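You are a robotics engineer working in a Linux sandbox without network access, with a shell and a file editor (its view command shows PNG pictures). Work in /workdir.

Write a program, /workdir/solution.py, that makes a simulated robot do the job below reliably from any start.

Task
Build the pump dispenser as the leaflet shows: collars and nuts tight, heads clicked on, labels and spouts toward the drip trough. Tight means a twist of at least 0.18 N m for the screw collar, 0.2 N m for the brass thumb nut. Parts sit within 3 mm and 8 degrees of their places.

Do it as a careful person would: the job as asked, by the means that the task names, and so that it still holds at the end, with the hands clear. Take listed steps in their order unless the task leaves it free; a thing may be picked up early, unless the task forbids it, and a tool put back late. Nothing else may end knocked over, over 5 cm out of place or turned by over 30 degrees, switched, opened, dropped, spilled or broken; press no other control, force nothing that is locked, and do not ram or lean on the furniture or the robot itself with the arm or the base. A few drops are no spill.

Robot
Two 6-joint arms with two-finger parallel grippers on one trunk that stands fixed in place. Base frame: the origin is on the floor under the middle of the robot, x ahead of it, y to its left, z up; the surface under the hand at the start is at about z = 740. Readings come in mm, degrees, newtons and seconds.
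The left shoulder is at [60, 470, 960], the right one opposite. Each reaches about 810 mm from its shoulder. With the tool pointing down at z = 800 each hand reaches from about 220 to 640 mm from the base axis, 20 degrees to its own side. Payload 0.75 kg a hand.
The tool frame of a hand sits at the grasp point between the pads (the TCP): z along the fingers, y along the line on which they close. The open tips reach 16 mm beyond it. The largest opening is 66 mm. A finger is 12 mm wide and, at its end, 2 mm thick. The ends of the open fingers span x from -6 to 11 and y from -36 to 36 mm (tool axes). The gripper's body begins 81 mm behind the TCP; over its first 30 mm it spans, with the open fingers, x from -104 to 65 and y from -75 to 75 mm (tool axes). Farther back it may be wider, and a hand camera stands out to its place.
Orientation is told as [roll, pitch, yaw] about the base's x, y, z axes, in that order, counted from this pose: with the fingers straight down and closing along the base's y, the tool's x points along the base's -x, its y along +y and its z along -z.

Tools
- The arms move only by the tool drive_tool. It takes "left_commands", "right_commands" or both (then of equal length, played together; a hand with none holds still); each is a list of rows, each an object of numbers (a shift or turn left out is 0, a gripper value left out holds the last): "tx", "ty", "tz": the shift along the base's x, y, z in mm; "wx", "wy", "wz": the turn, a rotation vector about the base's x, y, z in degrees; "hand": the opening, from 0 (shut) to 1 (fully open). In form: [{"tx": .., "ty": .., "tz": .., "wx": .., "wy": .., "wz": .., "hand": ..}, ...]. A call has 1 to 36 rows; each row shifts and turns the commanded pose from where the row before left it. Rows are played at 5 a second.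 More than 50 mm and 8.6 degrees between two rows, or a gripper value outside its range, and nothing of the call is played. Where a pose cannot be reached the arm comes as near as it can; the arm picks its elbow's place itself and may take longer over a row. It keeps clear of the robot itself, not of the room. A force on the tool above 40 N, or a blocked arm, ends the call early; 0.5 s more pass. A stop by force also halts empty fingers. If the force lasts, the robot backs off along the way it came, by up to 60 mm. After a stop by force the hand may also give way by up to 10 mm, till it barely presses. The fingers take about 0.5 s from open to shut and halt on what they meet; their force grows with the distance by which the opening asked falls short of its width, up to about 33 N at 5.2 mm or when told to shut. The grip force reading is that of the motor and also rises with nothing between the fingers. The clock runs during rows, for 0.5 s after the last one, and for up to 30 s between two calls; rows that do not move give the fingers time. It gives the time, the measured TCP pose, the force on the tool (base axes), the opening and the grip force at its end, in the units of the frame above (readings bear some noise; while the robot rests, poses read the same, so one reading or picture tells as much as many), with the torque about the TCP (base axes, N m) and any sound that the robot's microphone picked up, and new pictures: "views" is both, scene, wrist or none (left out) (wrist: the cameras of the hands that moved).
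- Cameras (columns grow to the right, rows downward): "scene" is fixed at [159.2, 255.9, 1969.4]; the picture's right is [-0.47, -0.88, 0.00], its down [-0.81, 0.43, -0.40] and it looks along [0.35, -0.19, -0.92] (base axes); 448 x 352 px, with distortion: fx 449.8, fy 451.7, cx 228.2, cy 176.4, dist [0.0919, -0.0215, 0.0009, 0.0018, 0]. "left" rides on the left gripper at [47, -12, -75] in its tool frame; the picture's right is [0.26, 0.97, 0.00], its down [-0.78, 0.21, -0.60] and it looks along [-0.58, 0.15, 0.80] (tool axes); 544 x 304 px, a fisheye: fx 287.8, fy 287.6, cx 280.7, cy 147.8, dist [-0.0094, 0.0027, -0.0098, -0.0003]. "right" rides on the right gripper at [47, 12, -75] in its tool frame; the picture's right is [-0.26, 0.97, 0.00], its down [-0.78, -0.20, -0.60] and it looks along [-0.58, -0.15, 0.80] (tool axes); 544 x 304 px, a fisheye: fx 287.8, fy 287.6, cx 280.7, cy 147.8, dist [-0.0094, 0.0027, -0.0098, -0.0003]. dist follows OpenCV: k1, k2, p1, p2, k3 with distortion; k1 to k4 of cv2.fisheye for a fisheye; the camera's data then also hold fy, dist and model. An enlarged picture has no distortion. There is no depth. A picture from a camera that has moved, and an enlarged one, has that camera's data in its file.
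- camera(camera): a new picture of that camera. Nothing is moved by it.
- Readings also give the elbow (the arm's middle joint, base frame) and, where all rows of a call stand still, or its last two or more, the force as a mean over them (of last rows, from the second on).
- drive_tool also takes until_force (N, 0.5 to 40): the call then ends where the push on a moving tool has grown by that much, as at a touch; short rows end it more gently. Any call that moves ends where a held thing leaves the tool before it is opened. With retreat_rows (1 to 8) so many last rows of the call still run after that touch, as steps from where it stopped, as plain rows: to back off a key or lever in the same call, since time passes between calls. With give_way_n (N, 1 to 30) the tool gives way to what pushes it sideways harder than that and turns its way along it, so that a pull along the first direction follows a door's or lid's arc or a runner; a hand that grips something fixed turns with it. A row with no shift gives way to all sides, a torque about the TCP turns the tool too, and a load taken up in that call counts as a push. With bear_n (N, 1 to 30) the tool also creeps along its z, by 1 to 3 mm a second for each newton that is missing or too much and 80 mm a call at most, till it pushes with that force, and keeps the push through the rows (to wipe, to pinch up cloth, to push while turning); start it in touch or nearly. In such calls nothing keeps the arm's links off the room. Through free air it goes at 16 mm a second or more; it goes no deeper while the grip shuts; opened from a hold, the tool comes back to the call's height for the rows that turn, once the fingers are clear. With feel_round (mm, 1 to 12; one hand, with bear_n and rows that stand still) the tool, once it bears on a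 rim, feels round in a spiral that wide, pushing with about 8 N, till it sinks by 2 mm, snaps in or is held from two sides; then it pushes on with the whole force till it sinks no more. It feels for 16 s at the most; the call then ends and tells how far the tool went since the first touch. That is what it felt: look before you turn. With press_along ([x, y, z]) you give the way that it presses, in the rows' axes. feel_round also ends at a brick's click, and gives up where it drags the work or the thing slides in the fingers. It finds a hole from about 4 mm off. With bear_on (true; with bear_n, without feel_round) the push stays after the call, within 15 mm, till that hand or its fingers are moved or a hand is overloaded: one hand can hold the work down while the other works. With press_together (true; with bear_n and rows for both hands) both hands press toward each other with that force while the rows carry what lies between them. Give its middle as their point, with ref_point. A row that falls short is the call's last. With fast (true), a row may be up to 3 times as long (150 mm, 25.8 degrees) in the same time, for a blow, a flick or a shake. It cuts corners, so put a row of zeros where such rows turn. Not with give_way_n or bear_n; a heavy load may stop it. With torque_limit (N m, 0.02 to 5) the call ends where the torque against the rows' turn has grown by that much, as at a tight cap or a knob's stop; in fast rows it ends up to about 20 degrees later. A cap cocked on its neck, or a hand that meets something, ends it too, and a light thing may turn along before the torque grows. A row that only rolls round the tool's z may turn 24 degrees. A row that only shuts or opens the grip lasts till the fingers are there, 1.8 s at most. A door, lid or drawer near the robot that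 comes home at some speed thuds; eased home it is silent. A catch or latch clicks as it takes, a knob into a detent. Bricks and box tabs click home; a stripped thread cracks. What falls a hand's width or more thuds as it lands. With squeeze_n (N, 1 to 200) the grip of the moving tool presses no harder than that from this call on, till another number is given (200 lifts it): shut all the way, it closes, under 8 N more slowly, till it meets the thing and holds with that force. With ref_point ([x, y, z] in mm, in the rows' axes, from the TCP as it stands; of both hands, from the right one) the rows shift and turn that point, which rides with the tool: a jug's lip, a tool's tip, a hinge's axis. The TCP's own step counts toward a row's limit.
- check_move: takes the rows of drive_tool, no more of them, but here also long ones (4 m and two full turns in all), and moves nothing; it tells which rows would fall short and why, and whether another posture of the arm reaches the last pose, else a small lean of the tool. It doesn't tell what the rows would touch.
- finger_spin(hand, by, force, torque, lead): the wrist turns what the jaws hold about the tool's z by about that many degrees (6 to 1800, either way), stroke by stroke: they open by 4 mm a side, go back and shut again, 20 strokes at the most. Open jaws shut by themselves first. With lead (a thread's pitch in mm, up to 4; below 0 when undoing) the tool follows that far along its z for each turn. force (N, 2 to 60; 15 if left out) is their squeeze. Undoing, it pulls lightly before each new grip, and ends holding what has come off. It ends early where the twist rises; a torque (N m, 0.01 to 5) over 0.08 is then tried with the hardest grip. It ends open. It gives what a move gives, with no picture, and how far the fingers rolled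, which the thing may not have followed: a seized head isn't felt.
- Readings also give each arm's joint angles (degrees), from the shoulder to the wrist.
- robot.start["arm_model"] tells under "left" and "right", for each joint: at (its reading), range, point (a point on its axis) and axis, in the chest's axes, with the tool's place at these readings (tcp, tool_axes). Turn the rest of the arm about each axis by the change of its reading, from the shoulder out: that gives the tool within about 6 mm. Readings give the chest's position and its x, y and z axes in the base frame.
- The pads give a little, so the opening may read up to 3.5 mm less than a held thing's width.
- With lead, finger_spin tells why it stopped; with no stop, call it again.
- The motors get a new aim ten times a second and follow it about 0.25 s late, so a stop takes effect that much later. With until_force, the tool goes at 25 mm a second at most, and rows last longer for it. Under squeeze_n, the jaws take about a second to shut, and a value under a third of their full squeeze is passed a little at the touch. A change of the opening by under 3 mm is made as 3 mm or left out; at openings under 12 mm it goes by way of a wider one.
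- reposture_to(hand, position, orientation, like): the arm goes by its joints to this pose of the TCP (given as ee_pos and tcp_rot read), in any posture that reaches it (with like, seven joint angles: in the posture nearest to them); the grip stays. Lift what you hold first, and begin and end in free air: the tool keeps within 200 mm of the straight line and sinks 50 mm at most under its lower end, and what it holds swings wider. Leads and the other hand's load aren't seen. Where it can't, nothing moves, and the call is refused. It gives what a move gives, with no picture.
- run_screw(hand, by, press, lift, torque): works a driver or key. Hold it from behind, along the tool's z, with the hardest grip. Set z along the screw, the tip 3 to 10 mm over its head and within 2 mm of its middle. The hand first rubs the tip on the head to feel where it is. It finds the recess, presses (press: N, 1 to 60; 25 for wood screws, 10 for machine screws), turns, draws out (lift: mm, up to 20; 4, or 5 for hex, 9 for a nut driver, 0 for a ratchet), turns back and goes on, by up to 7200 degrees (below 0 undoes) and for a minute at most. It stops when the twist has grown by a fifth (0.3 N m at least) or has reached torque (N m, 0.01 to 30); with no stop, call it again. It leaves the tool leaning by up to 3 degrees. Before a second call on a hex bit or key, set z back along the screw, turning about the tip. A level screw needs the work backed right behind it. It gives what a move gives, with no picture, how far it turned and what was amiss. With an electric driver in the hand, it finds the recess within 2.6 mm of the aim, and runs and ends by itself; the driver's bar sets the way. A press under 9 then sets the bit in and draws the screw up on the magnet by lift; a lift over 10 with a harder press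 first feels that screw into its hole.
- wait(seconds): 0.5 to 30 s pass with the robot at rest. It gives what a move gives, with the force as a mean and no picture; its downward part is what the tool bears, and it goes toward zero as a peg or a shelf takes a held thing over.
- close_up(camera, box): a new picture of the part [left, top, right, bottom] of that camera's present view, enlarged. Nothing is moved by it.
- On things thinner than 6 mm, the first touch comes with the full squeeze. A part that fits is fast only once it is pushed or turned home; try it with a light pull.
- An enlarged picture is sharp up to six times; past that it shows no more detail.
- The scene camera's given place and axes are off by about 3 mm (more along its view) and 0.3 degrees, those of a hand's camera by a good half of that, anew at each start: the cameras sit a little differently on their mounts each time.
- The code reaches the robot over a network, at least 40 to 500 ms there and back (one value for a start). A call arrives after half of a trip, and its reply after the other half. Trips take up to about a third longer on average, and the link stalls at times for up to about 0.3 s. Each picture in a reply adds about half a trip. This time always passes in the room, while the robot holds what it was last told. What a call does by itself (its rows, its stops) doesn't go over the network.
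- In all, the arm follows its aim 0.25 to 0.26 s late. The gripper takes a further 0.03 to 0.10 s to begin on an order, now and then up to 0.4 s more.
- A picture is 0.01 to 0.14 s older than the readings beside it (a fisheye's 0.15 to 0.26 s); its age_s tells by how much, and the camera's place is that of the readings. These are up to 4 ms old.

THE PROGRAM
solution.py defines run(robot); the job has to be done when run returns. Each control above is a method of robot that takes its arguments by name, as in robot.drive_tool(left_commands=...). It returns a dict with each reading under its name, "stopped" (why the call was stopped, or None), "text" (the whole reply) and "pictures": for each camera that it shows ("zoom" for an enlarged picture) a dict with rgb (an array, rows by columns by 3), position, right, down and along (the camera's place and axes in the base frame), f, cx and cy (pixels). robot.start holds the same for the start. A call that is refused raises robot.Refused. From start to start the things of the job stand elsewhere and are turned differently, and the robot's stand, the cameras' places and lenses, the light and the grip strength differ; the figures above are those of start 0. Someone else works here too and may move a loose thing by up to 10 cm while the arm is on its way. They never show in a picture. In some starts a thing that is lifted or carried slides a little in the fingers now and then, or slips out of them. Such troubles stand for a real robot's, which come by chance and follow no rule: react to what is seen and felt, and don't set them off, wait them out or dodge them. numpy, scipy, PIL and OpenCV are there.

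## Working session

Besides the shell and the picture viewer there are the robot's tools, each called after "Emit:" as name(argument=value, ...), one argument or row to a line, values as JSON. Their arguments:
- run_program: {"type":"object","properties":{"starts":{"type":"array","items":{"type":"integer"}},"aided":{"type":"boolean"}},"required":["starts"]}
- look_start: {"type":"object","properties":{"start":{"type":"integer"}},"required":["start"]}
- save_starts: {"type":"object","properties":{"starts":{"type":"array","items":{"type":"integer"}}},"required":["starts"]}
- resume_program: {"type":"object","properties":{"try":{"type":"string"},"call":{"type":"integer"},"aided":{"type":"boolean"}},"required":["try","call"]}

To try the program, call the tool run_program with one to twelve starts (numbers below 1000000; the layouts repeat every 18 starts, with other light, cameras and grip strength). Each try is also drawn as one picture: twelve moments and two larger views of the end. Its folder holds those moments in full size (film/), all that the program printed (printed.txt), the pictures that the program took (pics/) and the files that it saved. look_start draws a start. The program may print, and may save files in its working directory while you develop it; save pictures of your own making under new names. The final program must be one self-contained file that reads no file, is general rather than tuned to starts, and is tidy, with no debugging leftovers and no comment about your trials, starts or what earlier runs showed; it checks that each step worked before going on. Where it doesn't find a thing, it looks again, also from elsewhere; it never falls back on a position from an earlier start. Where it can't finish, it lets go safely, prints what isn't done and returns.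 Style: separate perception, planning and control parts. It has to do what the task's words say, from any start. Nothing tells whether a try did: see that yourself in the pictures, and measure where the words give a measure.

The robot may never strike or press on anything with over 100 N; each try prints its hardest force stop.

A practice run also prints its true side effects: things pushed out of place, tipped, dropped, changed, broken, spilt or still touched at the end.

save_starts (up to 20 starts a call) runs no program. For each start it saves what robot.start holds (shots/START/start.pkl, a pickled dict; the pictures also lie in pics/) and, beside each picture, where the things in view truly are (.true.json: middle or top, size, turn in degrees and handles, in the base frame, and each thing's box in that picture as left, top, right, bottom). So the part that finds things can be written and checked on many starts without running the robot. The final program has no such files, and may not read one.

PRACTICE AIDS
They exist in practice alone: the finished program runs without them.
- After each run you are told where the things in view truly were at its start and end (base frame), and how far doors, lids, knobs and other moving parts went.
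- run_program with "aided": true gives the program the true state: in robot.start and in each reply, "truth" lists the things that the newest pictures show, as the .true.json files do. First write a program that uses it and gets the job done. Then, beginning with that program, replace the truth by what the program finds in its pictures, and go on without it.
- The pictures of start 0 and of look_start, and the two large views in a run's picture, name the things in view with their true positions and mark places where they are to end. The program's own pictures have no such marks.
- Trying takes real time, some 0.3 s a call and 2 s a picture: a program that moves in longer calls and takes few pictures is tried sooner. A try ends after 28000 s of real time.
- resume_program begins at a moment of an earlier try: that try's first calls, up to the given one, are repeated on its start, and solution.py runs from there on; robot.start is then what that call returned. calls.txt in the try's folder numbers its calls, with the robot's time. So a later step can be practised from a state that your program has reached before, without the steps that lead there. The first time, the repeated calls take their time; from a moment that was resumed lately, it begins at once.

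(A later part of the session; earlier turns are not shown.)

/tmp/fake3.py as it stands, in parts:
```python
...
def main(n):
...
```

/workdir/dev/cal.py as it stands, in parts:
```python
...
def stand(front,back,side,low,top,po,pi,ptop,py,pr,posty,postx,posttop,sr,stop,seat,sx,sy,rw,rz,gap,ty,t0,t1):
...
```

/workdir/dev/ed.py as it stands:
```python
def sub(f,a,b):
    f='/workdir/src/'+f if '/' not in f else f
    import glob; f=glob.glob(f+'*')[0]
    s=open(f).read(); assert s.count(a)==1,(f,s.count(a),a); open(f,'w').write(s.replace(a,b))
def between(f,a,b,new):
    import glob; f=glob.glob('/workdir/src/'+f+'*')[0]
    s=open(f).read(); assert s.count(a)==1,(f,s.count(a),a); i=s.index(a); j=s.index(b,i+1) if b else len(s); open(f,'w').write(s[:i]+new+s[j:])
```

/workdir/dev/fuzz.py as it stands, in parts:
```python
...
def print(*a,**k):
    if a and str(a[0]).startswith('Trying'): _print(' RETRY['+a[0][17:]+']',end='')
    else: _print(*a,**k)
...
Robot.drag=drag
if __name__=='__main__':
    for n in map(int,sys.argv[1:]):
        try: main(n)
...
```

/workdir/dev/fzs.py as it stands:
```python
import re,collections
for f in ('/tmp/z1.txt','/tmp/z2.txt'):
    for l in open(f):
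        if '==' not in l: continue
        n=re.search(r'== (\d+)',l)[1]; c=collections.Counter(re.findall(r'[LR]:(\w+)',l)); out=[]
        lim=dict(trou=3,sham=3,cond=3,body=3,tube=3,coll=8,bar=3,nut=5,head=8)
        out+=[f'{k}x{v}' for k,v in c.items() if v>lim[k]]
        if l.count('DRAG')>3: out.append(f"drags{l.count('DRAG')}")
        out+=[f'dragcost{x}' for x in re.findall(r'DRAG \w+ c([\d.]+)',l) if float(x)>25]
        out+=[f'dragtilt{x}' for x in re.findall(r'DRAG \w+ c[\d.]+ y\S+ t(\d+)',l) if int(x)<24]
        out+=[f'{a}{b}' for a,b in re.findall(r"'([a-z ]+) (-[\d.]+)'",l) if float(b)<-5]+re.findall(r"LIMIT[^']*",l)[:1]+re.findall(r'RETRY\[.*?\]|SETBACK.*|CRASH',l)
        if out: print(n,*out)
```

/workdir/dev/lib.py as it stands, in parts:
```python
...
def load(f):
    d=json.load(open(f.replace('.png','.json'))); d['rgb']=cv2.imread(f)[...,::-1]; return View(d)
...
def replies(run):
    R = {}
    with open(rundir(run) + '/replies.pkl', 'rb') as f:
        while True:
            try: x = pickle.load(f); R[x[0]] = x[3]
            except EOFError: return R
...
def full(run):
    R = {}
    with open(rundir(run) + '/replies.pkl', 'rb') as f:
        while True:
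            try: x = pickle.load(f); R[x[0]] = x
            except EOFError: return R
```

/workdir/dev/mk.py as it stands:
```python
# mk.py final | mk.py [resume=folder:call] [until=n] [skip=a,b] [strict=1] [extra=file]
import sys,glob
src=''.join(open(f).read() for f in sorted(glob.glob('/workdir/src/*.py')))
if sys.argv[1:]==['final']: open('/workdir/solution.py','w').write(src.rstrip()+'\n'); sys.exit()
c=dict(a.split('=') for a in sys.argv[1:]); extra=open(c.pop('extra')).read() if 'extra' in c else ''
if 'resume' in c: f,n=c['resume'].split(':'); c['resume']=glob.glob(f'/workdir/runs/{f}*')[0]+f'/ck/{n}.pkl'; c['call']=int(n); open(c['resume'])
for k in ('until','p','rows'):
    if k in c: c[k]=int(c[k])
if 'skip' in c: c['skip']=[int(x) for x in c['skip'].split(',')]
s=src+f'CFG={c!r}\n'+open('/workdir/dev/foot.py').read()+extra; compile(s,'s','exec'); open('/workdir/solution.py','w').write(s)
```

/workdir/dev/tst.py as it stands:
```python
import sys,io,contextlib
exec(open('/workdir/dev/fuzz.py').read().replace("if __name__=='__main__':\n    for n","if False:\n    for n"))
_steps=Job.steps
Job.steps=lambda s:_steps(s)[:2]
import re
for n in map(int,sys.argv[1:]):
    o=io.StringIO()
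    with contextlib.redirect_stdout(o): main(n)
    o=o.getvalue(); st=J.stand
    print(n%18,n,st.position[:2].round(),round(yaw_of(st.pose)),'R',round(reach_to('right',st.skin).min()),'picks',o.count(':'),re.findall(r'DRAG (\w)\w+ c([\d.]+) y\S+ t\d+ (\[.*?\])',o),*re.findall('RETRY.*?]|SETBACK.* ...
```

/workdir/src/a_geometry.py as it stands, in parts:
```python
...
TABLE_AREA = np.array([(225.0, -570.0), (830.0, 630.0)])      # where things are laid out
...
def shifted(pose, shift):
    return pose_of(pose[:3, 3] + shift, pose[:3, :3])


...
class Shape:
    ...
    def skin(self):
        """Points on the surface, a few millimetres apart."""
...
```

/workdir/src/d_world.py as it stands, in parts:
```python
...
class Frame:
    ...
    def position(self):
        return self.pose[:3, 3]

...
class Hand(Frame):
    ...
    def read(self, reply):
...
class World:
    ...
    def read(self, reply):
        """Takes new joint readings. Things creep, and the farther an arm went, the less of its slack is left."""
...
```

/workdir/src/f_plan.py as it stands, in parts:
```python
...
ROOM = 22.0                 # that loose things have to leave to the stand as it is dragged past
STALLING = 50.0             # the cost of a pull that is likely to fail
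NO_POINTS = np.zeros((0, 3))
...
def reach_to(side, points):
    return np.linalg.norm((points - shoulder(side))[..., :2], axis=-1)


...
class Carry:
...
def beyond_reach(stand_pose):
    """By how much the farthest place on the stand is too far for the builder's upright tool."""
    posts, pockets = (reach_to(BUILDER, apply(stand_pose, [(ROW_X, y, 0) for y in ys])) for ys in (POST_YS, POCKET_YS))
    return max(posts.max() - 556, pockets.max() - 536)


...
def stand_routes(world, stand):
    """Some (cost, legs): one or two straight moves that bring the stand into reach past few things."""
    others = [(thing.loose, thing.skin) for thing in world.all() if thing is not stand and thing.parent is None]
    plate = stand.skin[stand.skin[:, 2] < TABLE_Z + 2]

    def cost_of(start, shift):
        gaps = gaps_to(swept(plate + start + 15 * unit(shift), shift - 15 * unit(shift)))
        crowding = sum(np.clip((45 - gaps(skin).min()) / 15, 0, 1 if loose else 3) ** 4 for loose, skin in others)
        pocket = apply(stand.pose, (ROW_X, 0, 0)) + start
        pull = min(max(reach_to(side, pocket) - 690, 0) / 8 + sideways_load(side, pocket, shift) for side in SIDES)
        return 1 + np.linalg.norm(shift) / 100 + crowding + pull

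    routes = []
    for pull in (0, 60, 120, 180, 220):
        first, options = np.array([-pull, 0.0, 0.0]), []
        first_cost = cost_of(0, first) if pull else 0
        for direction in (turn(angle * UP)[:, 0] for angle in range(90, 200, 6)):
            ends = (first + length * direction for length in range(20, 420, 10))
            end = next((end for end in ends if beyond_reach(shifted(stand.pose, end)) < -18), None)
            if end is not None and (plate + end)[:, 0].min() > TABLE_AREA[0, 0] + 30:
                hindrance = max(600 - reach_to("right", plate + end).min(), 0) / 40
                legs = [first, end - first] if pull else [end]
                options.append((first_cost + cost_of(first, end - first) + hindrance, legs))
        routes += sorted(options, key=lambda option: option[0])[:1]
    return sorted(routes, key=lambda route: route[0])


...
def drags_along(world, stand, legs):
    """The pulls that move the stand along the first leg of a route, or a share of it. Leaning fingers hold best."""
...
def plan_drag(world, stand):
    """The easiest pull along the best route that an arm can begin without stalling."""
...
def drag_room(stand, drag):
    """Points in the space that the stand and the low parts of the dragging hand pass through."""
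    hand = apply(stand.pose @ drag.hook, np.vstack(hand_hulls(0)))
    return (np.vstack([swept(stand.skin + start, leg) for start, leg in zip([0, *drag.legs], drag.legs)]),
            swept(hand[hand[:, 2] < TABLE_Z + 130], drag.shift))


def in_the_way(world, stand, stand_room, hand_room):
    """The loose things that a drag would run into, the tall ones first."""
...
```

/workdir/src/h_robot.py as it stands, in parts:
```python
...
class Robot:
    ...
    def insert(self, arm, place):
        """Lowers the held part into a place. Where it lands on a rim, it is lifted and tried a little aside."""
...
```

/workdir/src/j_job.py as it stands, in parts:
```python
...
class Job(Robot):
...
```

```bash
cd /workdir/dev && python - <<'E'
from ed import *
sub('f','''            end = next((end for end in ends if beyond_reach(shifted(stand.pose, end)) < -18), None)
            if end is not None and (plate + end)[:, 0].min() > TABLE_AREA[0, 0] + 30:
                hindrance = max(600 - reach_to("right", plate + end).min(), 0) / 40
                legs = [first, end - first] if pull else [end]
                options.append((first_cost + cost_of(first, end - first) + hindrance, legs))
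''','''            ends = (end for end in ends if beyond_reach(shifted(stand.pose, end)) < -18)
            for end in itertools.islice(ends, 0, 7, 3):
                if (plate + end)[:, 0].min() > TABLE_AREA[0, 0] + 30:
                    hindrance = max(HANDOVER_REACH - reach_to("right", plate + end).min(), 0) / 12
                    legs = [first, end - first] if pull else [end]
                    options.append((first_cost + cost_of(first, end - first) + hindrance, legs))
''')
sub('f','''STALLING = 50.0 ''','''HANDOVER_REACH = 610.0      # the stand should leave the other arm this much room to put parts down for the builder
STALLING = 50.0 ''')
E
cd ..; export OMP_NUM_THREADS=1; python dev/tst.py $(seq 7 18 120) $(seq 10 18 120) $(seq 1 18 60) > /tmp/a.txt 2>&1 & python dev/tst.py $(seq 11 18 150) $(seq 15 18 150) > /tmp/b.txt 2>&1; wait; cat /tmp/a.txt /tmp/b.txt | sort -n | tr -d "'(),." | tr -s ' '
```

```text
1 1 [449 221] -24 R 662 picks 4 [l 86 [-61 44] l 38 [-76 105]]
1 19 [431 216] 2 R 641 picks 4 [l 86 [-61 44] l 38 [-94 104]]
1 37 [405 186] -20 R 609 picks 3 [l 86 [-61 44] l 34 [-105 76]]
1 55 [432 225] -16 R 653 picks 4 [l 85 [-98 88] l 41 [-53 73]]
7 115 [403 230] -17 R 646 picks 6 [r 49 [-180 0] l 74 [ 0 168] l 60 [ 0 100]]
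7 25 [394 215] -11 R 624 picks 7 [r 50 [-180 0] l 78 [ 0 180] l 44 [-17 78]]
7 43 [409 217] -17 R 637 picks 7 [r 51 [-180 0] l 47 [ 0 300]]
7 61 [385 227] 7 R 631 picks 7 [r 49 [-180 0] l 48 [ 0 280]]
7 7 [412 264] -17 R 680 picks 7 [r 50 [-180 0] l 48 [ 0 290]]
7 79 [335 -87] -12 R 332 picks 5 [r 50 [-220 0]] RETRY[the stand cannot be brought into reach] RETRY[the stand cannot be brought into reach] RETRY[the stand cannot be brought into reach] RETRY[the stand cannot be brought into reach] RETRY[the stand cannot be brought into reach] SETBACK the stand cannot be brought into reach
7 97 [398 224] 6 R 634 picks 8 [r 51 [-180 0] l 47 [ 0 290]] RETRY[there is nowhere to put the screw collar]
10 10 [388 174] -22 R 593 picks 3 [l 42 [-183 81]]
10 100 [404 174] -2 R 591 picks 3 [l 42 [-183 81]]
10 118 [424 182] -27 R 619 picks 3 [l 42 [-183 81]]
10 28 [414 180] -9 R 601 picks 2 [l 42 [-183 81]]
10 46 [401 175] -30 R 602 picks 3 [l 42 [-183 81]]
10 64 [406 174] -12 R 593 picks 3 [l 42 [-183 81]]
10 82 [395 194] -8 R 605 picks 2 [l 52 [-192 85]]
11 101 [405 174] -12 R 593 picks 5 [l 46 [-120 0] l 42 [-50 87]]
11 11 [395 167] -12 R 582 picks 4 [l 46 [-120 0] l 41 [-65 89]]
11 119 [431 196] -27 R 634 picks 4 [l 45 [-120 0] l 42 [-28 86]]
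11 137 [387 179] -8 R 588 picks 5 [l 45 [-120 0] l 41 [-59 81]]
11 29 [370 180] -1 R 580 picks 4 [l 45 [-120 0] l 41 [-65 89]]
11 47 [427 192] -26 R 628 picks 3 [l 44 [-120 0] l 44 [-19 88]]
11 65 [391 179] -2 R 589 picks 4 [l 46 [-120 0] l 42 [-50 87]]
11 83 [405 191] -18 R 612 picks 4 [l 45 [-120 0] l 43 [-37 82]]
15 105 [409 209] 5 R 625 picks 4 [l 44 [-120 0] l 51 [-29 137]]
15 123 [370 222] -2 R 619 picks 4 [l 44 [-120 0] l 44 [-46 143]]
15 141 [384 237] -14 R 643 picks 3 [l 40 [-120 0] l 46 [-31 147]]
15 15 [392 234] 6 R 640 picks 4 [l 43 [-120 0] l 45 [-43 133]]
15 33 [373 231] 0 R 628 picks 4 [l 43 [-120 0] l 44 [-49 152]]
15 51 [417 223] 2 R 641 picks 3 [l 43 [-120 0] l 46 [-29 137]]
15 69 [411 221] 13 R 642 picks 3 [l 44 [-120 0] l 45 [-29 137]]
15 87 [425 242] -2 R 661 picks 3 [l 43 [-120 0] l 48 [-16 149]]
```

```bash
cd /workdir && cat > dev/t79.py <<'E'
import sys,io,contextlib
exec(open('/workdir/dev/fuzz.py').read().replace("if __name__=='__main__':\n    for n","if False:\n    for n"))
_steps=Job.steps
Job.steps=lambda s:_steps(s)[:2]
main(int(sys.argv[1])); w=J.world; st=J.stand
for c,legs in stand_routes(w,st):
    d=drags_along(w,st,legs); print(round(c,1),[l[:2].round() for l in legs],len(d),min([x.cost for x in d],default=None))
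d=plan_drag(w,st)
if d:
    rooms=drag_room(st,d); print([(t.kind.name,t.position.round()) for t in in_the_way(w,st,*rooms)])
print(st.skin[:,0].min())
E
OMP_NUM_THREADS=1 python dev/t79.py 79 | cut -c1-300
```

```text
[79 moved drip trough [433. -28.] [387. -21.]]== 79  o  o  L:sham(0.2 t0)  >  L:body(0.3 t0)  >  L:trou(0.9 t0)  >  R:head(1.1 t0)  x255  R:coll(2.5 t24)  x265  DRAG right c5.0 y1 t32 [-220.    0.] RETRY[the stand cannot be brought into reach.] RETRY[the stand cannot be brought into reach.] RETRY[th

   sim 162s calls 71 cpu 7s
253.49131809701416
```

```bash
cd /workdir/dev && python - <<'E'
from ed import *
sub('f','for angle in range(90, 200, 6)):','for angle in range(90 if pull else 72, 200, 6)):')
E
cd ..; OMP_NUM_THREADS=1 python dev/t79.py 79 | cut -c1-400 | head -3; (dev/fz 0 143; python dev/fzs.py > /tmp/fzs.txt) > /dev/null 2>&1 &
sleep 5; ls runs/041_start70/ck | grep -v '^s' | sort -n | tr '\n' ' '; grep -n "INSERT bar\|PICK.*bar" runs/04[015]_*/log.txt | awk -F: '{print $1,$3}' | grep INSERT | sort -k3 -n | head -5
```

```text
[79 moved drip trough [433. -28.] [387. -21.]]== 79  o  o  L:sham(0.2 t0)  >  L:body(0.3 t0)  >  L:trou(0.9 t0)  >  R:head(1.1 t0)  x255  R:coll(2.5 t24)  x265  DRAG right c5.0 y1 t32 [-220.    0.]  DRAG left c5.1 y-3 t24 [ 64. 303.]
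   sim 200s calls 87 cpu 8s
3.2 [array([-8., 18.])] 50 4.904783290636419
0.pkl 18.pkl 100.pkl 113.pkl 134.pkl 144.pkl 155.pkl 161.pkl 167.pkl 178.pkl 188.pkl 194.pkl 205.pkl 215.pkl 221.pkl 230.pkl 241.pkl 244.pkl 253.pkl 266.pkl 269.pkl 278.pkl 287.pkl 290.pkl 354.pkl 369.pkl 403.pkl 412.pkl 427.pkl 459.pkl 472.pkl 487.pkl 548.pkl 580.pkl 594.pkl 597.pkl 642.pkl 651.pkl 728.pkl 741.pkl 746.pkl 811.pkl 860.pkl 865.pkl 872.pkl 881.pkl 888.pkl 895.pkl 904.pkl 913.pkl 919.pkl runs/041_start81/log.txt  548   894 INSERT bar ck
runs/040_start42/log.txt  546   912 INSERT bar ck
runs/041_start85/log.txt  567   929 INSERT bar ck
runs/040_start90/log.txt  566   938 INSERT bar ck
runs/041_start75/log.txt  574   942 INSERT bar ck
```

```bash
cd /workdir && grep -A16 "INSERT bar" runs/041_start81/log.txt | cut -c1-150; python - <<'E'
import sys; sys.path.insert(0,'/workdir/dev')
from lib import *
F=full('041_start81')
for x in (F.items() if isinstance(F,dict) else enumerate(F)):
    pass
import pickle
f=open('/workdir/runs/041_start81/replies.pkl','rb')
while True:
    n,name,k,r=pickle.load(f)
    if 547<=n<=556: print(n,name,len(k.get('left_commands',[])))
    if n>556: break
E
```

```text
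 548   894 INSERT bar ck
 549   898   move l 365 err [-0.5 -2.3 -1.6 -0.5  0.   0.2]  
 550   898   look 1.0s  bar 0.92 d0.5/0.3 stand 0.73 d1.4/0.3 | rac66 sha81 bod57 tub64 tub64 col66 col83
 551   902   move l 5 err [ 0.1  2.4 -1.2  0.5  0.   0. ]  
 552   903   move l 10 touch err [-1.9  0.9  0.3  0.  -0.1 -0.1] [1.8, 0.6, 2.8] tw 0.07
 552   903   miss [-1.9  0.9 38.3  0.  -0.1 -0.1] 
 553   903   look 0.5s  bar 0.89 d0.2/0.1 stand -1.00 d0.8/0.3 | tro88 rac73 tub62
 554   905   move l 2 err [-1.2  0.4 -0.8 -0.1  0.2 -0.2]  
 555   905   look 0.5s  bar 0.90 d0.0/0.0 stand -1.00 d0.1/0.1 | tro82 rac74 tub65
 556   907   move l 1 err [-0.6  1.3 -0.6  0.4  0.  -0.1]  
 557   907   look 0.6s  bar 0.90 d0.0/0.0 stand -1.00 d0.2/0.1 | tro87 rac74 tub68
 557   907   miss [-0.7  1.3 37.4  0.3 -0.  -0.1] 
 558   910   move l 10 touch err [ 0.1 -0.6  1.2 -0.   0.1 -0.1] [1.9, -2.0, 2.8] tw 0.03
 558   910   miss [ 0.  -0.6 27.2 -0.   0.2 -0.1] 
 559   911   move l 1 touch err [ 0.6 -0.5  1.1 -0.1  0.  -0.1] [6.1, -2.7, -1.3] tw -0.05
 559   911   miss [ 0.6 -0.5 27.1 -0.1  0.  -0.1] 
 560   911   look 0.5s  bar 0.92 d0.0/0.0 stand -1.00 d0.4/0.1 | tro84 rac75 con65 tub67 tub74
547 drive_tool 1
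548 drive_tool 6
549 drive_tool 17
550 camera 0
551 drive_tool 10
552 drive_tool 5
553 camera 0
554 drive_tool 4
555 camera 0
556 drive_tool 3
```

```bash
cd /workdir && echo "_L['drop']=23" > /tmp/x.py && python dev/mk.py resume=041_start81:548 until=12 extra=/tmp/x.py
```

```text
(no output)
```

Emit:
resume_program(
  try="041_start81",
  call=548,
  aided=true,
)

```text
start 81: the program ran to its end; ended at 945 s after 35 calls; force stops 0; side effects: none; picture: runs/047_start81/film.png
truly, at the start (base frame, mm): dispenser stand middle [582.0, 130.0, 812.0], turned -67.0 degrees; drip trough middle [382.0, 137.0, 749.0], turned -73.0 degrees; shampoo flask middle [349.0, 281.0, 793.0], turned -77.0 degrees; dip tube middle [657.0, 476.0, 821.0], turned -118.0 degrees; conditioner flask middle [443.0, 349.0, 793.0], turned -111.0 degrees; dip tube middle [629.0, 423.0, 821.0], turned -118.0 degrees; body wash flask middle [332.0, 439.0, 793.0], turned -79.0 degrees; dip tube middle [600.0, 370.0, 821.0], turned -118.0 degrees; locking bar middle [630.0, -169.0, 762.0], turned -97.0 degrees; screw collar middle [362.0, -54.0, 748.0], turned -98.0 degrees; pump head middle [437.0, -49.0, 751.0], turned -62.0 degrees; screw collar middle [447.0, -113.0, 748.0], turned -117.0 degrees; pump head middle [540.0, -144.0, 751.0], turned -68.0 degrees; screw collar middle [423.0, -179.0, 748.0], turned -59.0 degrees; pump head middle [488.0, -241.0, 751.0], turned -124.0 degrees; brass thumb nut middle [578.0, -329.0, 747.0], turned -74.0 degrees
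truly, at the end (base frame, mm): dispenser stand middle [468.0, 292.0, 812.0], turned -61.0 degrees; drip trough middle [438.0, 276.0, 759.0], turned -61.0 degrees; shampoo flask middle [454.0, 360.0, 803.0], turned -63.0 degrees; dip tube middle [518.0, 244.0, 829.0], turned -42.0 degrees; conditioner flask middle [486.0, 302.0, 803.0], turned -63.0 degrees; dip tube middle [486.0, 301.0, 829.0], turned 49.0 degrees; body wash flask middle [518.0, 244.0, 803.0], turned -64.0 degrees; dip tube middle [455.0, 359.0, 829.0], turned -134.0 degrees; locking bar middle [487.0, 302.0, 866.0], turned -61.0 degrees; screw collar middle [454.0, 360.0, 853.0], turned 13.0 degrees; pump head middle [437.0, -49.0, 751.0], turned -62.0 degrees; screw collar middle [518.0, 244.0, 853.0], turned -54.0 degrees; pump head middle [540.0, -144.0, 751.0], turned -68.0 degrees; screw collar middle [486.0, 302.0, 853.0], turned -73.0 degrees; pump head middle [488.0, -241.0, 751.0], turned -124.0 degrees; brass thumb nut middle [578.0, -329.0, 747.0], turned -74.0 degrees
```

```bash
cd /workdir; grep -v "move\|miss" runs/047_start81/log.txt | cut -c1-150 | head -40; wc -l /tmp/z1.txt
```

```text
 548     0 resumed; drift [np.float64(0.06), np.float64(0.1)]
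 548     0 STEP 12 ck
 548     0 INSERT bar ck
 550   898   look 0.9s  bar 0.93 d0.6/0.3 stand 0.77 d1.0/0.4 | rac67 sha80 bod58 tub63 tub64 col65 col85
 551   901 INJECTED DROP bar [484.9, 304.1, 929.2]
 552   902 SETBACK the locking bar slipped out of the fingers
 552   902 RECOVER ck ['bar']
 557   909   look 0.4s  | sta72 tro77 rac69 sha86 bod62 con52 tub81 tub63 col20 col79 col88
 557   909   recall bar True 0.87
 557   909 PICK left bar [487. 305. 862.] cost 6.1 tilt 0
 560   916   look 0.8s  bar 0.93 d0.3/0.7 | sta77 rac65 sha73 bod61 con82 tub45 tub68 tub71 col77 col86
 562   919   look 0.2s  bar 0.93 d0.4/0.4 | sta75 rac63 sha75 bod58 con72 tub66 tub72 col75 col81
 564   921   look 0.2s  bar 0.93 d0.2/0.4 | sta78 rac68 sha73 bod59 con70 tub66 tub70 col64 col77
 565   923   opening 0 200 30.9 32.7
 566   924 INSERT bar ck
 568   926   look 0.6s  bar 0.94 d0.2/1.3 stand 0.76 d0.6/0.3 | rac69 sha81 bod54 tub64 tub67 col69 col82
 571   932   look 0.4s  bar 0.89 d0.2/0.2 stand -1.00 d0.7/0.2 | tro77 rac73 tub49
 573   933   look 0.3s  bar 0.88 d0.0/0.1 stand -1.00 d0.3/0.0 | tro81 rac74 tub68
 575   935   look 0.3s  bar 0.90 d0.1/0.0 stand -1.00 d0.3/0.0 | tro79 rac74 tub66
 578   938   look 0.4s  bar 0.93 d0.0/0.0 stand -1.00 d0.3/0.1 | tro78 rac73 tub69 tub70
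 580   943 FINISH bar ck [ 0.1 -0.1  0.7]
 581   944   opening 41 41.1 0.1
 583   945   look 0.8s  bar 0.89 d1.1/0.7 stand -1.00 d0.2/0.1 | rac73 tub63 tub58
 583   945 DONE bar [ 0.8 -0.1  1.2  0.6 -0.4  0.1]
 583   945   truth [([21.5, -0.5], [862.0, 870.0], 0)]
 583   945 STEP 13 ck
 583   945 END left [ 0.6 -0.1  0.3 -2.8 -0.1  0.6  0.   0.6 -1.6  0.1  2.4  0. ] right [ 0.3 -0.1  0.2  0.8 -2.1  2.9  0.  -0.1 -0.2  1.   0.1  0. ]
62 /tmp/z1.txt
```

```bash
cd /workdir && python - <<'E'
import pickle,numpy as np
f=open('/workdir/runs/041_start81/replies.pkl','rb')
while True:
    n,name,k,r=pickle.load(f)
    if n==548: p=np.array(r['left_ee_pos'])
    if n==549:
        for i,x in enumerate(k['left_commands']):
            p=p+[x['tx'],x['ty'],x['tz']]; print(i,p.round(),round(x['wz']),end=' | ')
        break
E
echo "_L['drop']=9" > /tmp/x.py && python dev/mk.py resume=041_start81:548 until=12 extra=/tmp/x.py
```

```text
0 [324.  12. 779.] 0 | 1 [324.  12. 797.] 0 | 2 [323.  13. 830.] 0 | 3 [322.  14. 875.] 0 | 4 [321.  16. 920.] 0 | 5 [341.  34. 942.] 9 | 6 [371.  68. 938.] 16 | 7 [400. 103. 938.] 16 | 8 [424. 141. 938.] 16 | 9 [445. 181. 937.] 17 | 10 [461. 223. 936.] 17 | 11 [473. 266. 935.] 17 | 12 [480. 306. 933.] 16 | 13 [481. 315. 928.] 3 | 14 [480. 315. 913.] 0 | 15 [480. 315. 911.] 0 | 16 [480. 315. 911.] 0 | 
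```

Emit:
resume_program(
  try="041_start81",
  call=548,
  aided=true,
)

```text
start 81: the program ran to its end; ended at 939 s after 29 calls; force stops 0; side effects: none; picture: runs/048_start81/film.png
truly, at the start (base frame, mm): dispenser stand middle [582.0, 130.0, 812.0], turned -67.0 degrees; drip trough middle [382.0, 137.0, 749.0], turned -73.0 degrees; shampoo flask middle [349.0, 281.0, 793.0], turned -77.0 degrees; dip tube middle [657.0, 476.0, 821.0], turned -118.0 degrees; conditioner flask middle [443.0, 349.0, 793.0], turned -111.0 degrees; dip tube middle [629.0, 423.0, 821.0], turned -118.0 degrees; body wash flask middle [332.0, 439.0, 793.0], turned -79.0 degrees; dip tube middle [600.0, 370.0, 821.0], turned -118.0 degrees; locking bar middle [630.0, -169.0, 762.0], turned -97.0 degrees; screw collar middle [362.0, -54.0, 748.0], turned -98.0 degrees; pump head middle [437.0, -49.0, 751.0], turned -62.0 degrees; screw collar middle [447.0, -113.0, 748.0], turned -117.0 degrees; pump head middle [540.0, -144.0, 751.0], turned -68.0 degrees; screw collar middle [423.0, -179.0, 748.0], turned -59.0 degrees; pump head middle [488.0, -241.0, 751.0], turned -124.0 degrees; brass thumb nut middle [578.0, -329.0, 747.0], turned -74.0 degrees
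truly, at the end (base frame, mm): dispenser stand middle [468.0, 292.0, 812.0], turned -61.0 degrees; drip trough middle [438.0, 276.0, 759.0], turned -61.0 degrees; shampoo flask middle [454.0, 360.0, 803.0], turned -63.0 degrees; dip tube middle [518.0, 244.0, 829.0], turned -42.0 degrees; conditioner flask middle [486.0, 302.0, 803.0], turned -64.0 degrees; dip tube middle [486.0, 301.0, 829.0], turned 49.0 degrees; body wash flask middle [518.0, 244.0, 803.0], turned -64.0 degrees; dip tube middle [455.0, 359.0, 829.0], turned -134.0 degrees; locking bar middle [486.0, 302.0, 866.0], turned -61.0 degrees; screw collar middle [454.0, 360.0, 853.0], turned 13.0 degrees; pump head middle [437.0, -49.0, 751.0], turned -62.0 degrees; screw collar middle [518.0, 244.0, 853.0], turned -54.0 degrees; pump head middle [540.0, -144.0, 751.0], turned -68.0 degrees; screw collar middle [486.0, 302.0, 853.0], turned -73.0 degrees; pump head middle [488.0, -241.0, 751.0], turned -124.0 degrees; brass thumb nut middle [578.0, -329.0, 747.0], turned -74.0 degrees
```

```bash
cd /workdir; grep -v "move\|miss\|look" runs/048_start81/log.txt | cut -c1-150 | head -12; grep -n "slip" dev/drops.py | head -3; cat dev/drops.py
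```

```text
 548     0 resumed; drift [np.float64(0.06), np.float64(0.1)]
 548     0 STEP 12 ck
 548     0 INSERT bar ck
 549   897   > drive_tool {'fast': True} heard: thud
 549   897 INJECTED DROP bar [468.7, 214.0, 942.2]
 550   898 SETBACK the locking bar slipped out of the fingers
 550   898 RECOVER ck ['bar']
 555   905   recall bar False 0.27
 555   905   find bar 0.96 [433. 134. 740.] 50 0
 555   905 PICK left bar [433. 134. 740.] cost 2.4 tilt 0
 563   918   opening 0 200 30.9 33.5
 564   920 INSERT bar ck
7:        if 'SETBACK' in l and ('left the tool' in l or 'slipped' in l):
exec(open('/workdir/dev/lib.py').read())
import re
for r in sorted(glob.glob('/workdir/runs/'+sys.argv[1]+'_*')):
    run=os.path.basename(r); L=open(r+'/log.txt').read().split('\n'); R=None; pick=''
    for i,l in enumerate(L):
        if 'PICK' in l: pick=' '.join(l.split()[3:5]); t0=int(l.split()[1])
        if 'SETBACK' in l and ('left the tool' in l or 'slipped' in l):
            R=R or replies(run); n=int(l.split()[0]); side=pick.split()[0]
            f=next((x for x in L[i:i+40] if re.search(r'find \S+ 0\.|recall \S+ True|DONE|SETDOWN',x)),'')
            print(run,n,pick,R[n][side+'_ee_pos'],R[n][side+'_width'],'|',' '.join(f.split()[2:]))
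```

```bash
cd /workdir && echo "_L['drop']=10" > /tmp/x.py && python dev/mk.py resume=041_start81:548 until=12 extra=/tmp/x.py; python dev/drops.py '0[34][3701]' 2>/dev/null | cut -c1-130
```

```text
033_start40 148 left condi [321.6, 256.1, 877.4] 0.0 | find condi 0.75 [360. 265. 762.] 165 90
033_start40 212 left body [332.6, 389.1, 959.2] 0.0 | recall body True 0.71
033_start48 505 left colla [440.1, 142.8, 867.7] 0.3 | find colla 0.95 [579. 105. 740.] -104 0
037_start53 567 right nut [509.1, -339.8, 941.6] 0.0 | find nut 0.59 [ 490. -325. 753.] 138 90
037_start55 645 left nut [501.5, 309.3, 891.0] 0.0 | 
037_start66 697 left nut [469.2, 113.0, 898.9] 0.0 | 
037_start72 43 left condi [355.9, 407.0, 867.9] 0.0 | find condi 0.75 [314. 393. 762.] -56 90
037_start72 179 left condi [399.6, 399.0, 1033.4] 0.0 | find condi 0.72 [357. 469. 740.] 77 0
037_start82 600 right nut [410.3, -180.7, 930.4] 0.0 | find nut 0.55 [ 426. -270. 755.] 161 180
040_start42 915 left head [479.2, 216.7, 781.3] 0.0 | find head 0.82 [493. 119. 740.] -38 0
040_start76 28 left shamp [326.9, 241.6, 867.8] 0.0 | find shamp 0.91 [319. 237. 740.] -11 0
041_start83 43 left body [462.0, 342.2, 1023.7] 0.0 | find body 0.85 [439. 353. 762.] 157 90
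041_start85 57 left body [457.7, 330.2, 875.9] 0.0 | find body 0.89 [463. 321. 740.] -19 0
041_start85 596 right nut [325.3, 13.5, 783.2] 0.0 | find nut 0.87 [327. 14. 740.] 8 0
041_start86 32 left condi [366.2, 535.0, 875.1] 0.0 | find condi 0.75 [427. 516. 762.] -97 90
041_start86 128 left troug [411.2, 219.9, 962.2] 0.0 | recall troug True 0.63
041_start86 1238 left nut [403.6, 83.8, 894.1] 0.0 | DONE nut [-0.3 -0.1 0.2 -1.5 -0.5 -0. ]
```

Emit:
resume_program(
  try="041_start81",
  call=548,
  aided=true,
)

```text
start 81: the program ran to its end; ended at 942 s after 33 calls; force stops 0; side effects: none; picture: runs/049_start81/film.png
truly, at the start (base frame, mm): dispenser stand middle [582.0, 130.0, 812.0], turned -67.0 degrees; drip trough middle [382.0, 137.0, 749.0], turned -73.0 degrees; shampoo flask middle [349.0, 281.0, 793.0], turned -77.0 degrees; dip tube middle [657.0, 476.0, 821.0], turned -118.0 degrees; conditioner flask middle [443.0, 349.0, 793.0], turned -111.0 degrees; dip tube middle [629.0, 423.0, 821.0], turned -118.0 degrees; body wash flask middle [332.0, 439.0, 793.0], turned -79.0 degrees; dip tube middle [600.0, 370.0, 821.0], turned -118.0 degrees; locking bar middle [630.0, -169.0, 762.0], turned -97.0 degrees; screw collar middle [362.0, -54.0, 748.0], turned -98.0 degrees; pump head middle [437.0, -49.0, 751.0], turned -62.0 degrees; screw collar middle [447.0, -113.0, 748.0], turned -117.0 degrees; pump head middle [540.0, -144.0, 751.0], turned -68.0 degrees; screw collar middle [423.0, -179.0, 748.0], turned -59.0 degrees; pump head middle [488.0, -241.0, 751.0], turned -124.0 degrees; brass thumb nut middle [578.0, -329.0, 747.0], turned -74.0 degrees
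truly, at the end (base frame, mm): dispenser stand middle [468.0, 292.0, 812.0], turned -61.0 degrees; drip trough middle [438.0, 276.0, 759.0], turned -61.0 degrees; shampoo flask middle [454.0, 360.0, 803.0], turned -63.0 degrees; dip tube middle [518.0, 244.0, 829.0], turned -42.0 degrees; conditioner flask middle [486.0, 302.0, 803.0], turned -64.0 degrees; dip tube middle [486.0, 301.0, 829.0], turned 49.0 degrees; body wash flask middle [518.0, 244.0, 803.0], turned -64.0 degrees; dip tube middle [455.0, 359.0, 829.0], turned -134.0 degrees; locking bar middle [486.0, 302.0, 866.0], turned -61.0 degrees; screw collar middle [454.0, 360.0, 853.0], turned 13.0 degrees; pump head middle [437.0, -49.0, 751.0], turned -62.0 degrees; screw collar middle [518.0, 244.0, 853.0], turned -54.0 degrees; pump head middle [540.0, -144.0, 751.0], turned -68.0 degrees; screw collar middle [486.0, 302.0, 853.0], turned -73.0 degrees; pump head middle [488.0, -241.0, 751.0], turned -124.0 degrees; brass thumb nut middle [578.0, -329.0, 747.0], turned -74.0 degrees
```

```bash
cd /workdir; grep -v "move\|miss\|look" runs/049_start81/log.txt | cut -c1-150 | sed -n 4,12p; cat runs/04[26]_*/printed.txt | grep -v "Warning\|gaps =" | sort | uniq -c | sort -rn; wc -l /tmp/z?.txt; python dev/fzs.py | cut -c1-250
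```

```text
 549   897   > drive_tool {'fast': True} heard: thud
 549   897 INJECTED DROP bar [480.0, 257.1, 943.1]
 550   898 SETBACK the locking bar slipped out of the fingers
 550   898 RECOVER ck ['bar']
 555   905   recall bar False 0.28
 555   905   find bar 0.95 [446. 156. 740.] 53 0
 555   905 PICK left bar [446. 156. 740.] cost 6.0 tilt 0
 565   919   opening 0 200 31.3 32.7
 566   921 INSERT bar ck
     21 The dispenser is built.
     19 Trying again, as there is nowhere to put the locking bar.
     19 Trying again, as the right arm stopped: out of reach.
     17 Trying again, as the locking bar cannot be found.
      4 Trying again, as the screw collar is not where it was.
      4 Trying again, as the locking bar slipped out of the fingers.
      3 Trying again, as the thumb nut is not where it was.
      2 Trying again, as the pump head does not sit right.
      2 Trying again, as the body wash flask slipped out of the fingers.
      2 Not done: locking bar, thumb nut, thumb nut, pump head, pump head, pump head.
      1 Trying again, as the thumb nut slipped out of the fingers.
      1 Trying again, as the shampoo flask does not sit right.
      1 Trying again, as the locking bar is not where it was.
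      1 Trying again, as the left arm stopped: stopped in row 24 (left hand): the force on the tool passed its limit at 77 N (the readings are from after the stop); the commanded pose is now the measured one.
      1 Trying again, as the left arm stopped: stopped in row 16 (left hand): the held thing left the tool; the commanded pose is now the measured one.
      1 Trying again, as the left arm stopped: out of reach.
      1 Trying again, as the drip trough slipped out of the fingers.
      1 Trying again, as the drip trough is not where it was.
      1 Not done: pump head, pump head, pump head.
      1 Giving up, as there is nowhere to put the locking bar.
      1 Giving up, as the right arm stopped: out of reach.
      1 Giving up, as the locking bar cannot be found.
   72 /tmp/z1.txt
   76 /tmp/z2.txt
  148 total
10 RETRY[there is nowhere to put the pump head.]
26 tube rack-7.1
46 locking bar-6.0 locking bar-6.0 RETRY[there is nowhere to put the pump head.]
69 RETRY[there is nowhere to put the screw collar.]
```

```bash
while pgrep -f dev/fuzz.py >/dev/null; do sleep 10; done; cd /workdir; python dev/fzs.py | cut -c1-250
```

```text
Still running in the background as job /tmp/bash_jobs.1000/4615b2b49c48 (pid 16202).
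```

```bash
cd /workdir; wc -l /tmp/z?.txt; pgrep -af "fuzz" | cut -c1-80; python dev/fzs.py | cut -c1-250
```

```text
   142 /tmp/z1.txt
   144 /tmp/z2.txt
   286 total
10 RETRY[there is nowhere to put the pump head.]
26 tube rack-7.1
46 locking bar-6.0 locking bar-6.0 RETRY[there is nowhere to put the pump head.]
84 dragtilt16
134 RETRY[there is nowhere to put the drip trough.]
69 RETRY[there is nowhere to put the screw collar.]
97 RETRY[there is nowhere to put the screw collar.]
105 dragtilt16
121 RETRY[there is nowhere to put the pump head.]
```

```bash
cd /workdir; sleep 45; cp -r src keep/src_v13; python dev/mk.py; awk 'length>120' src/*.py | head
```

```text
(no output)
```

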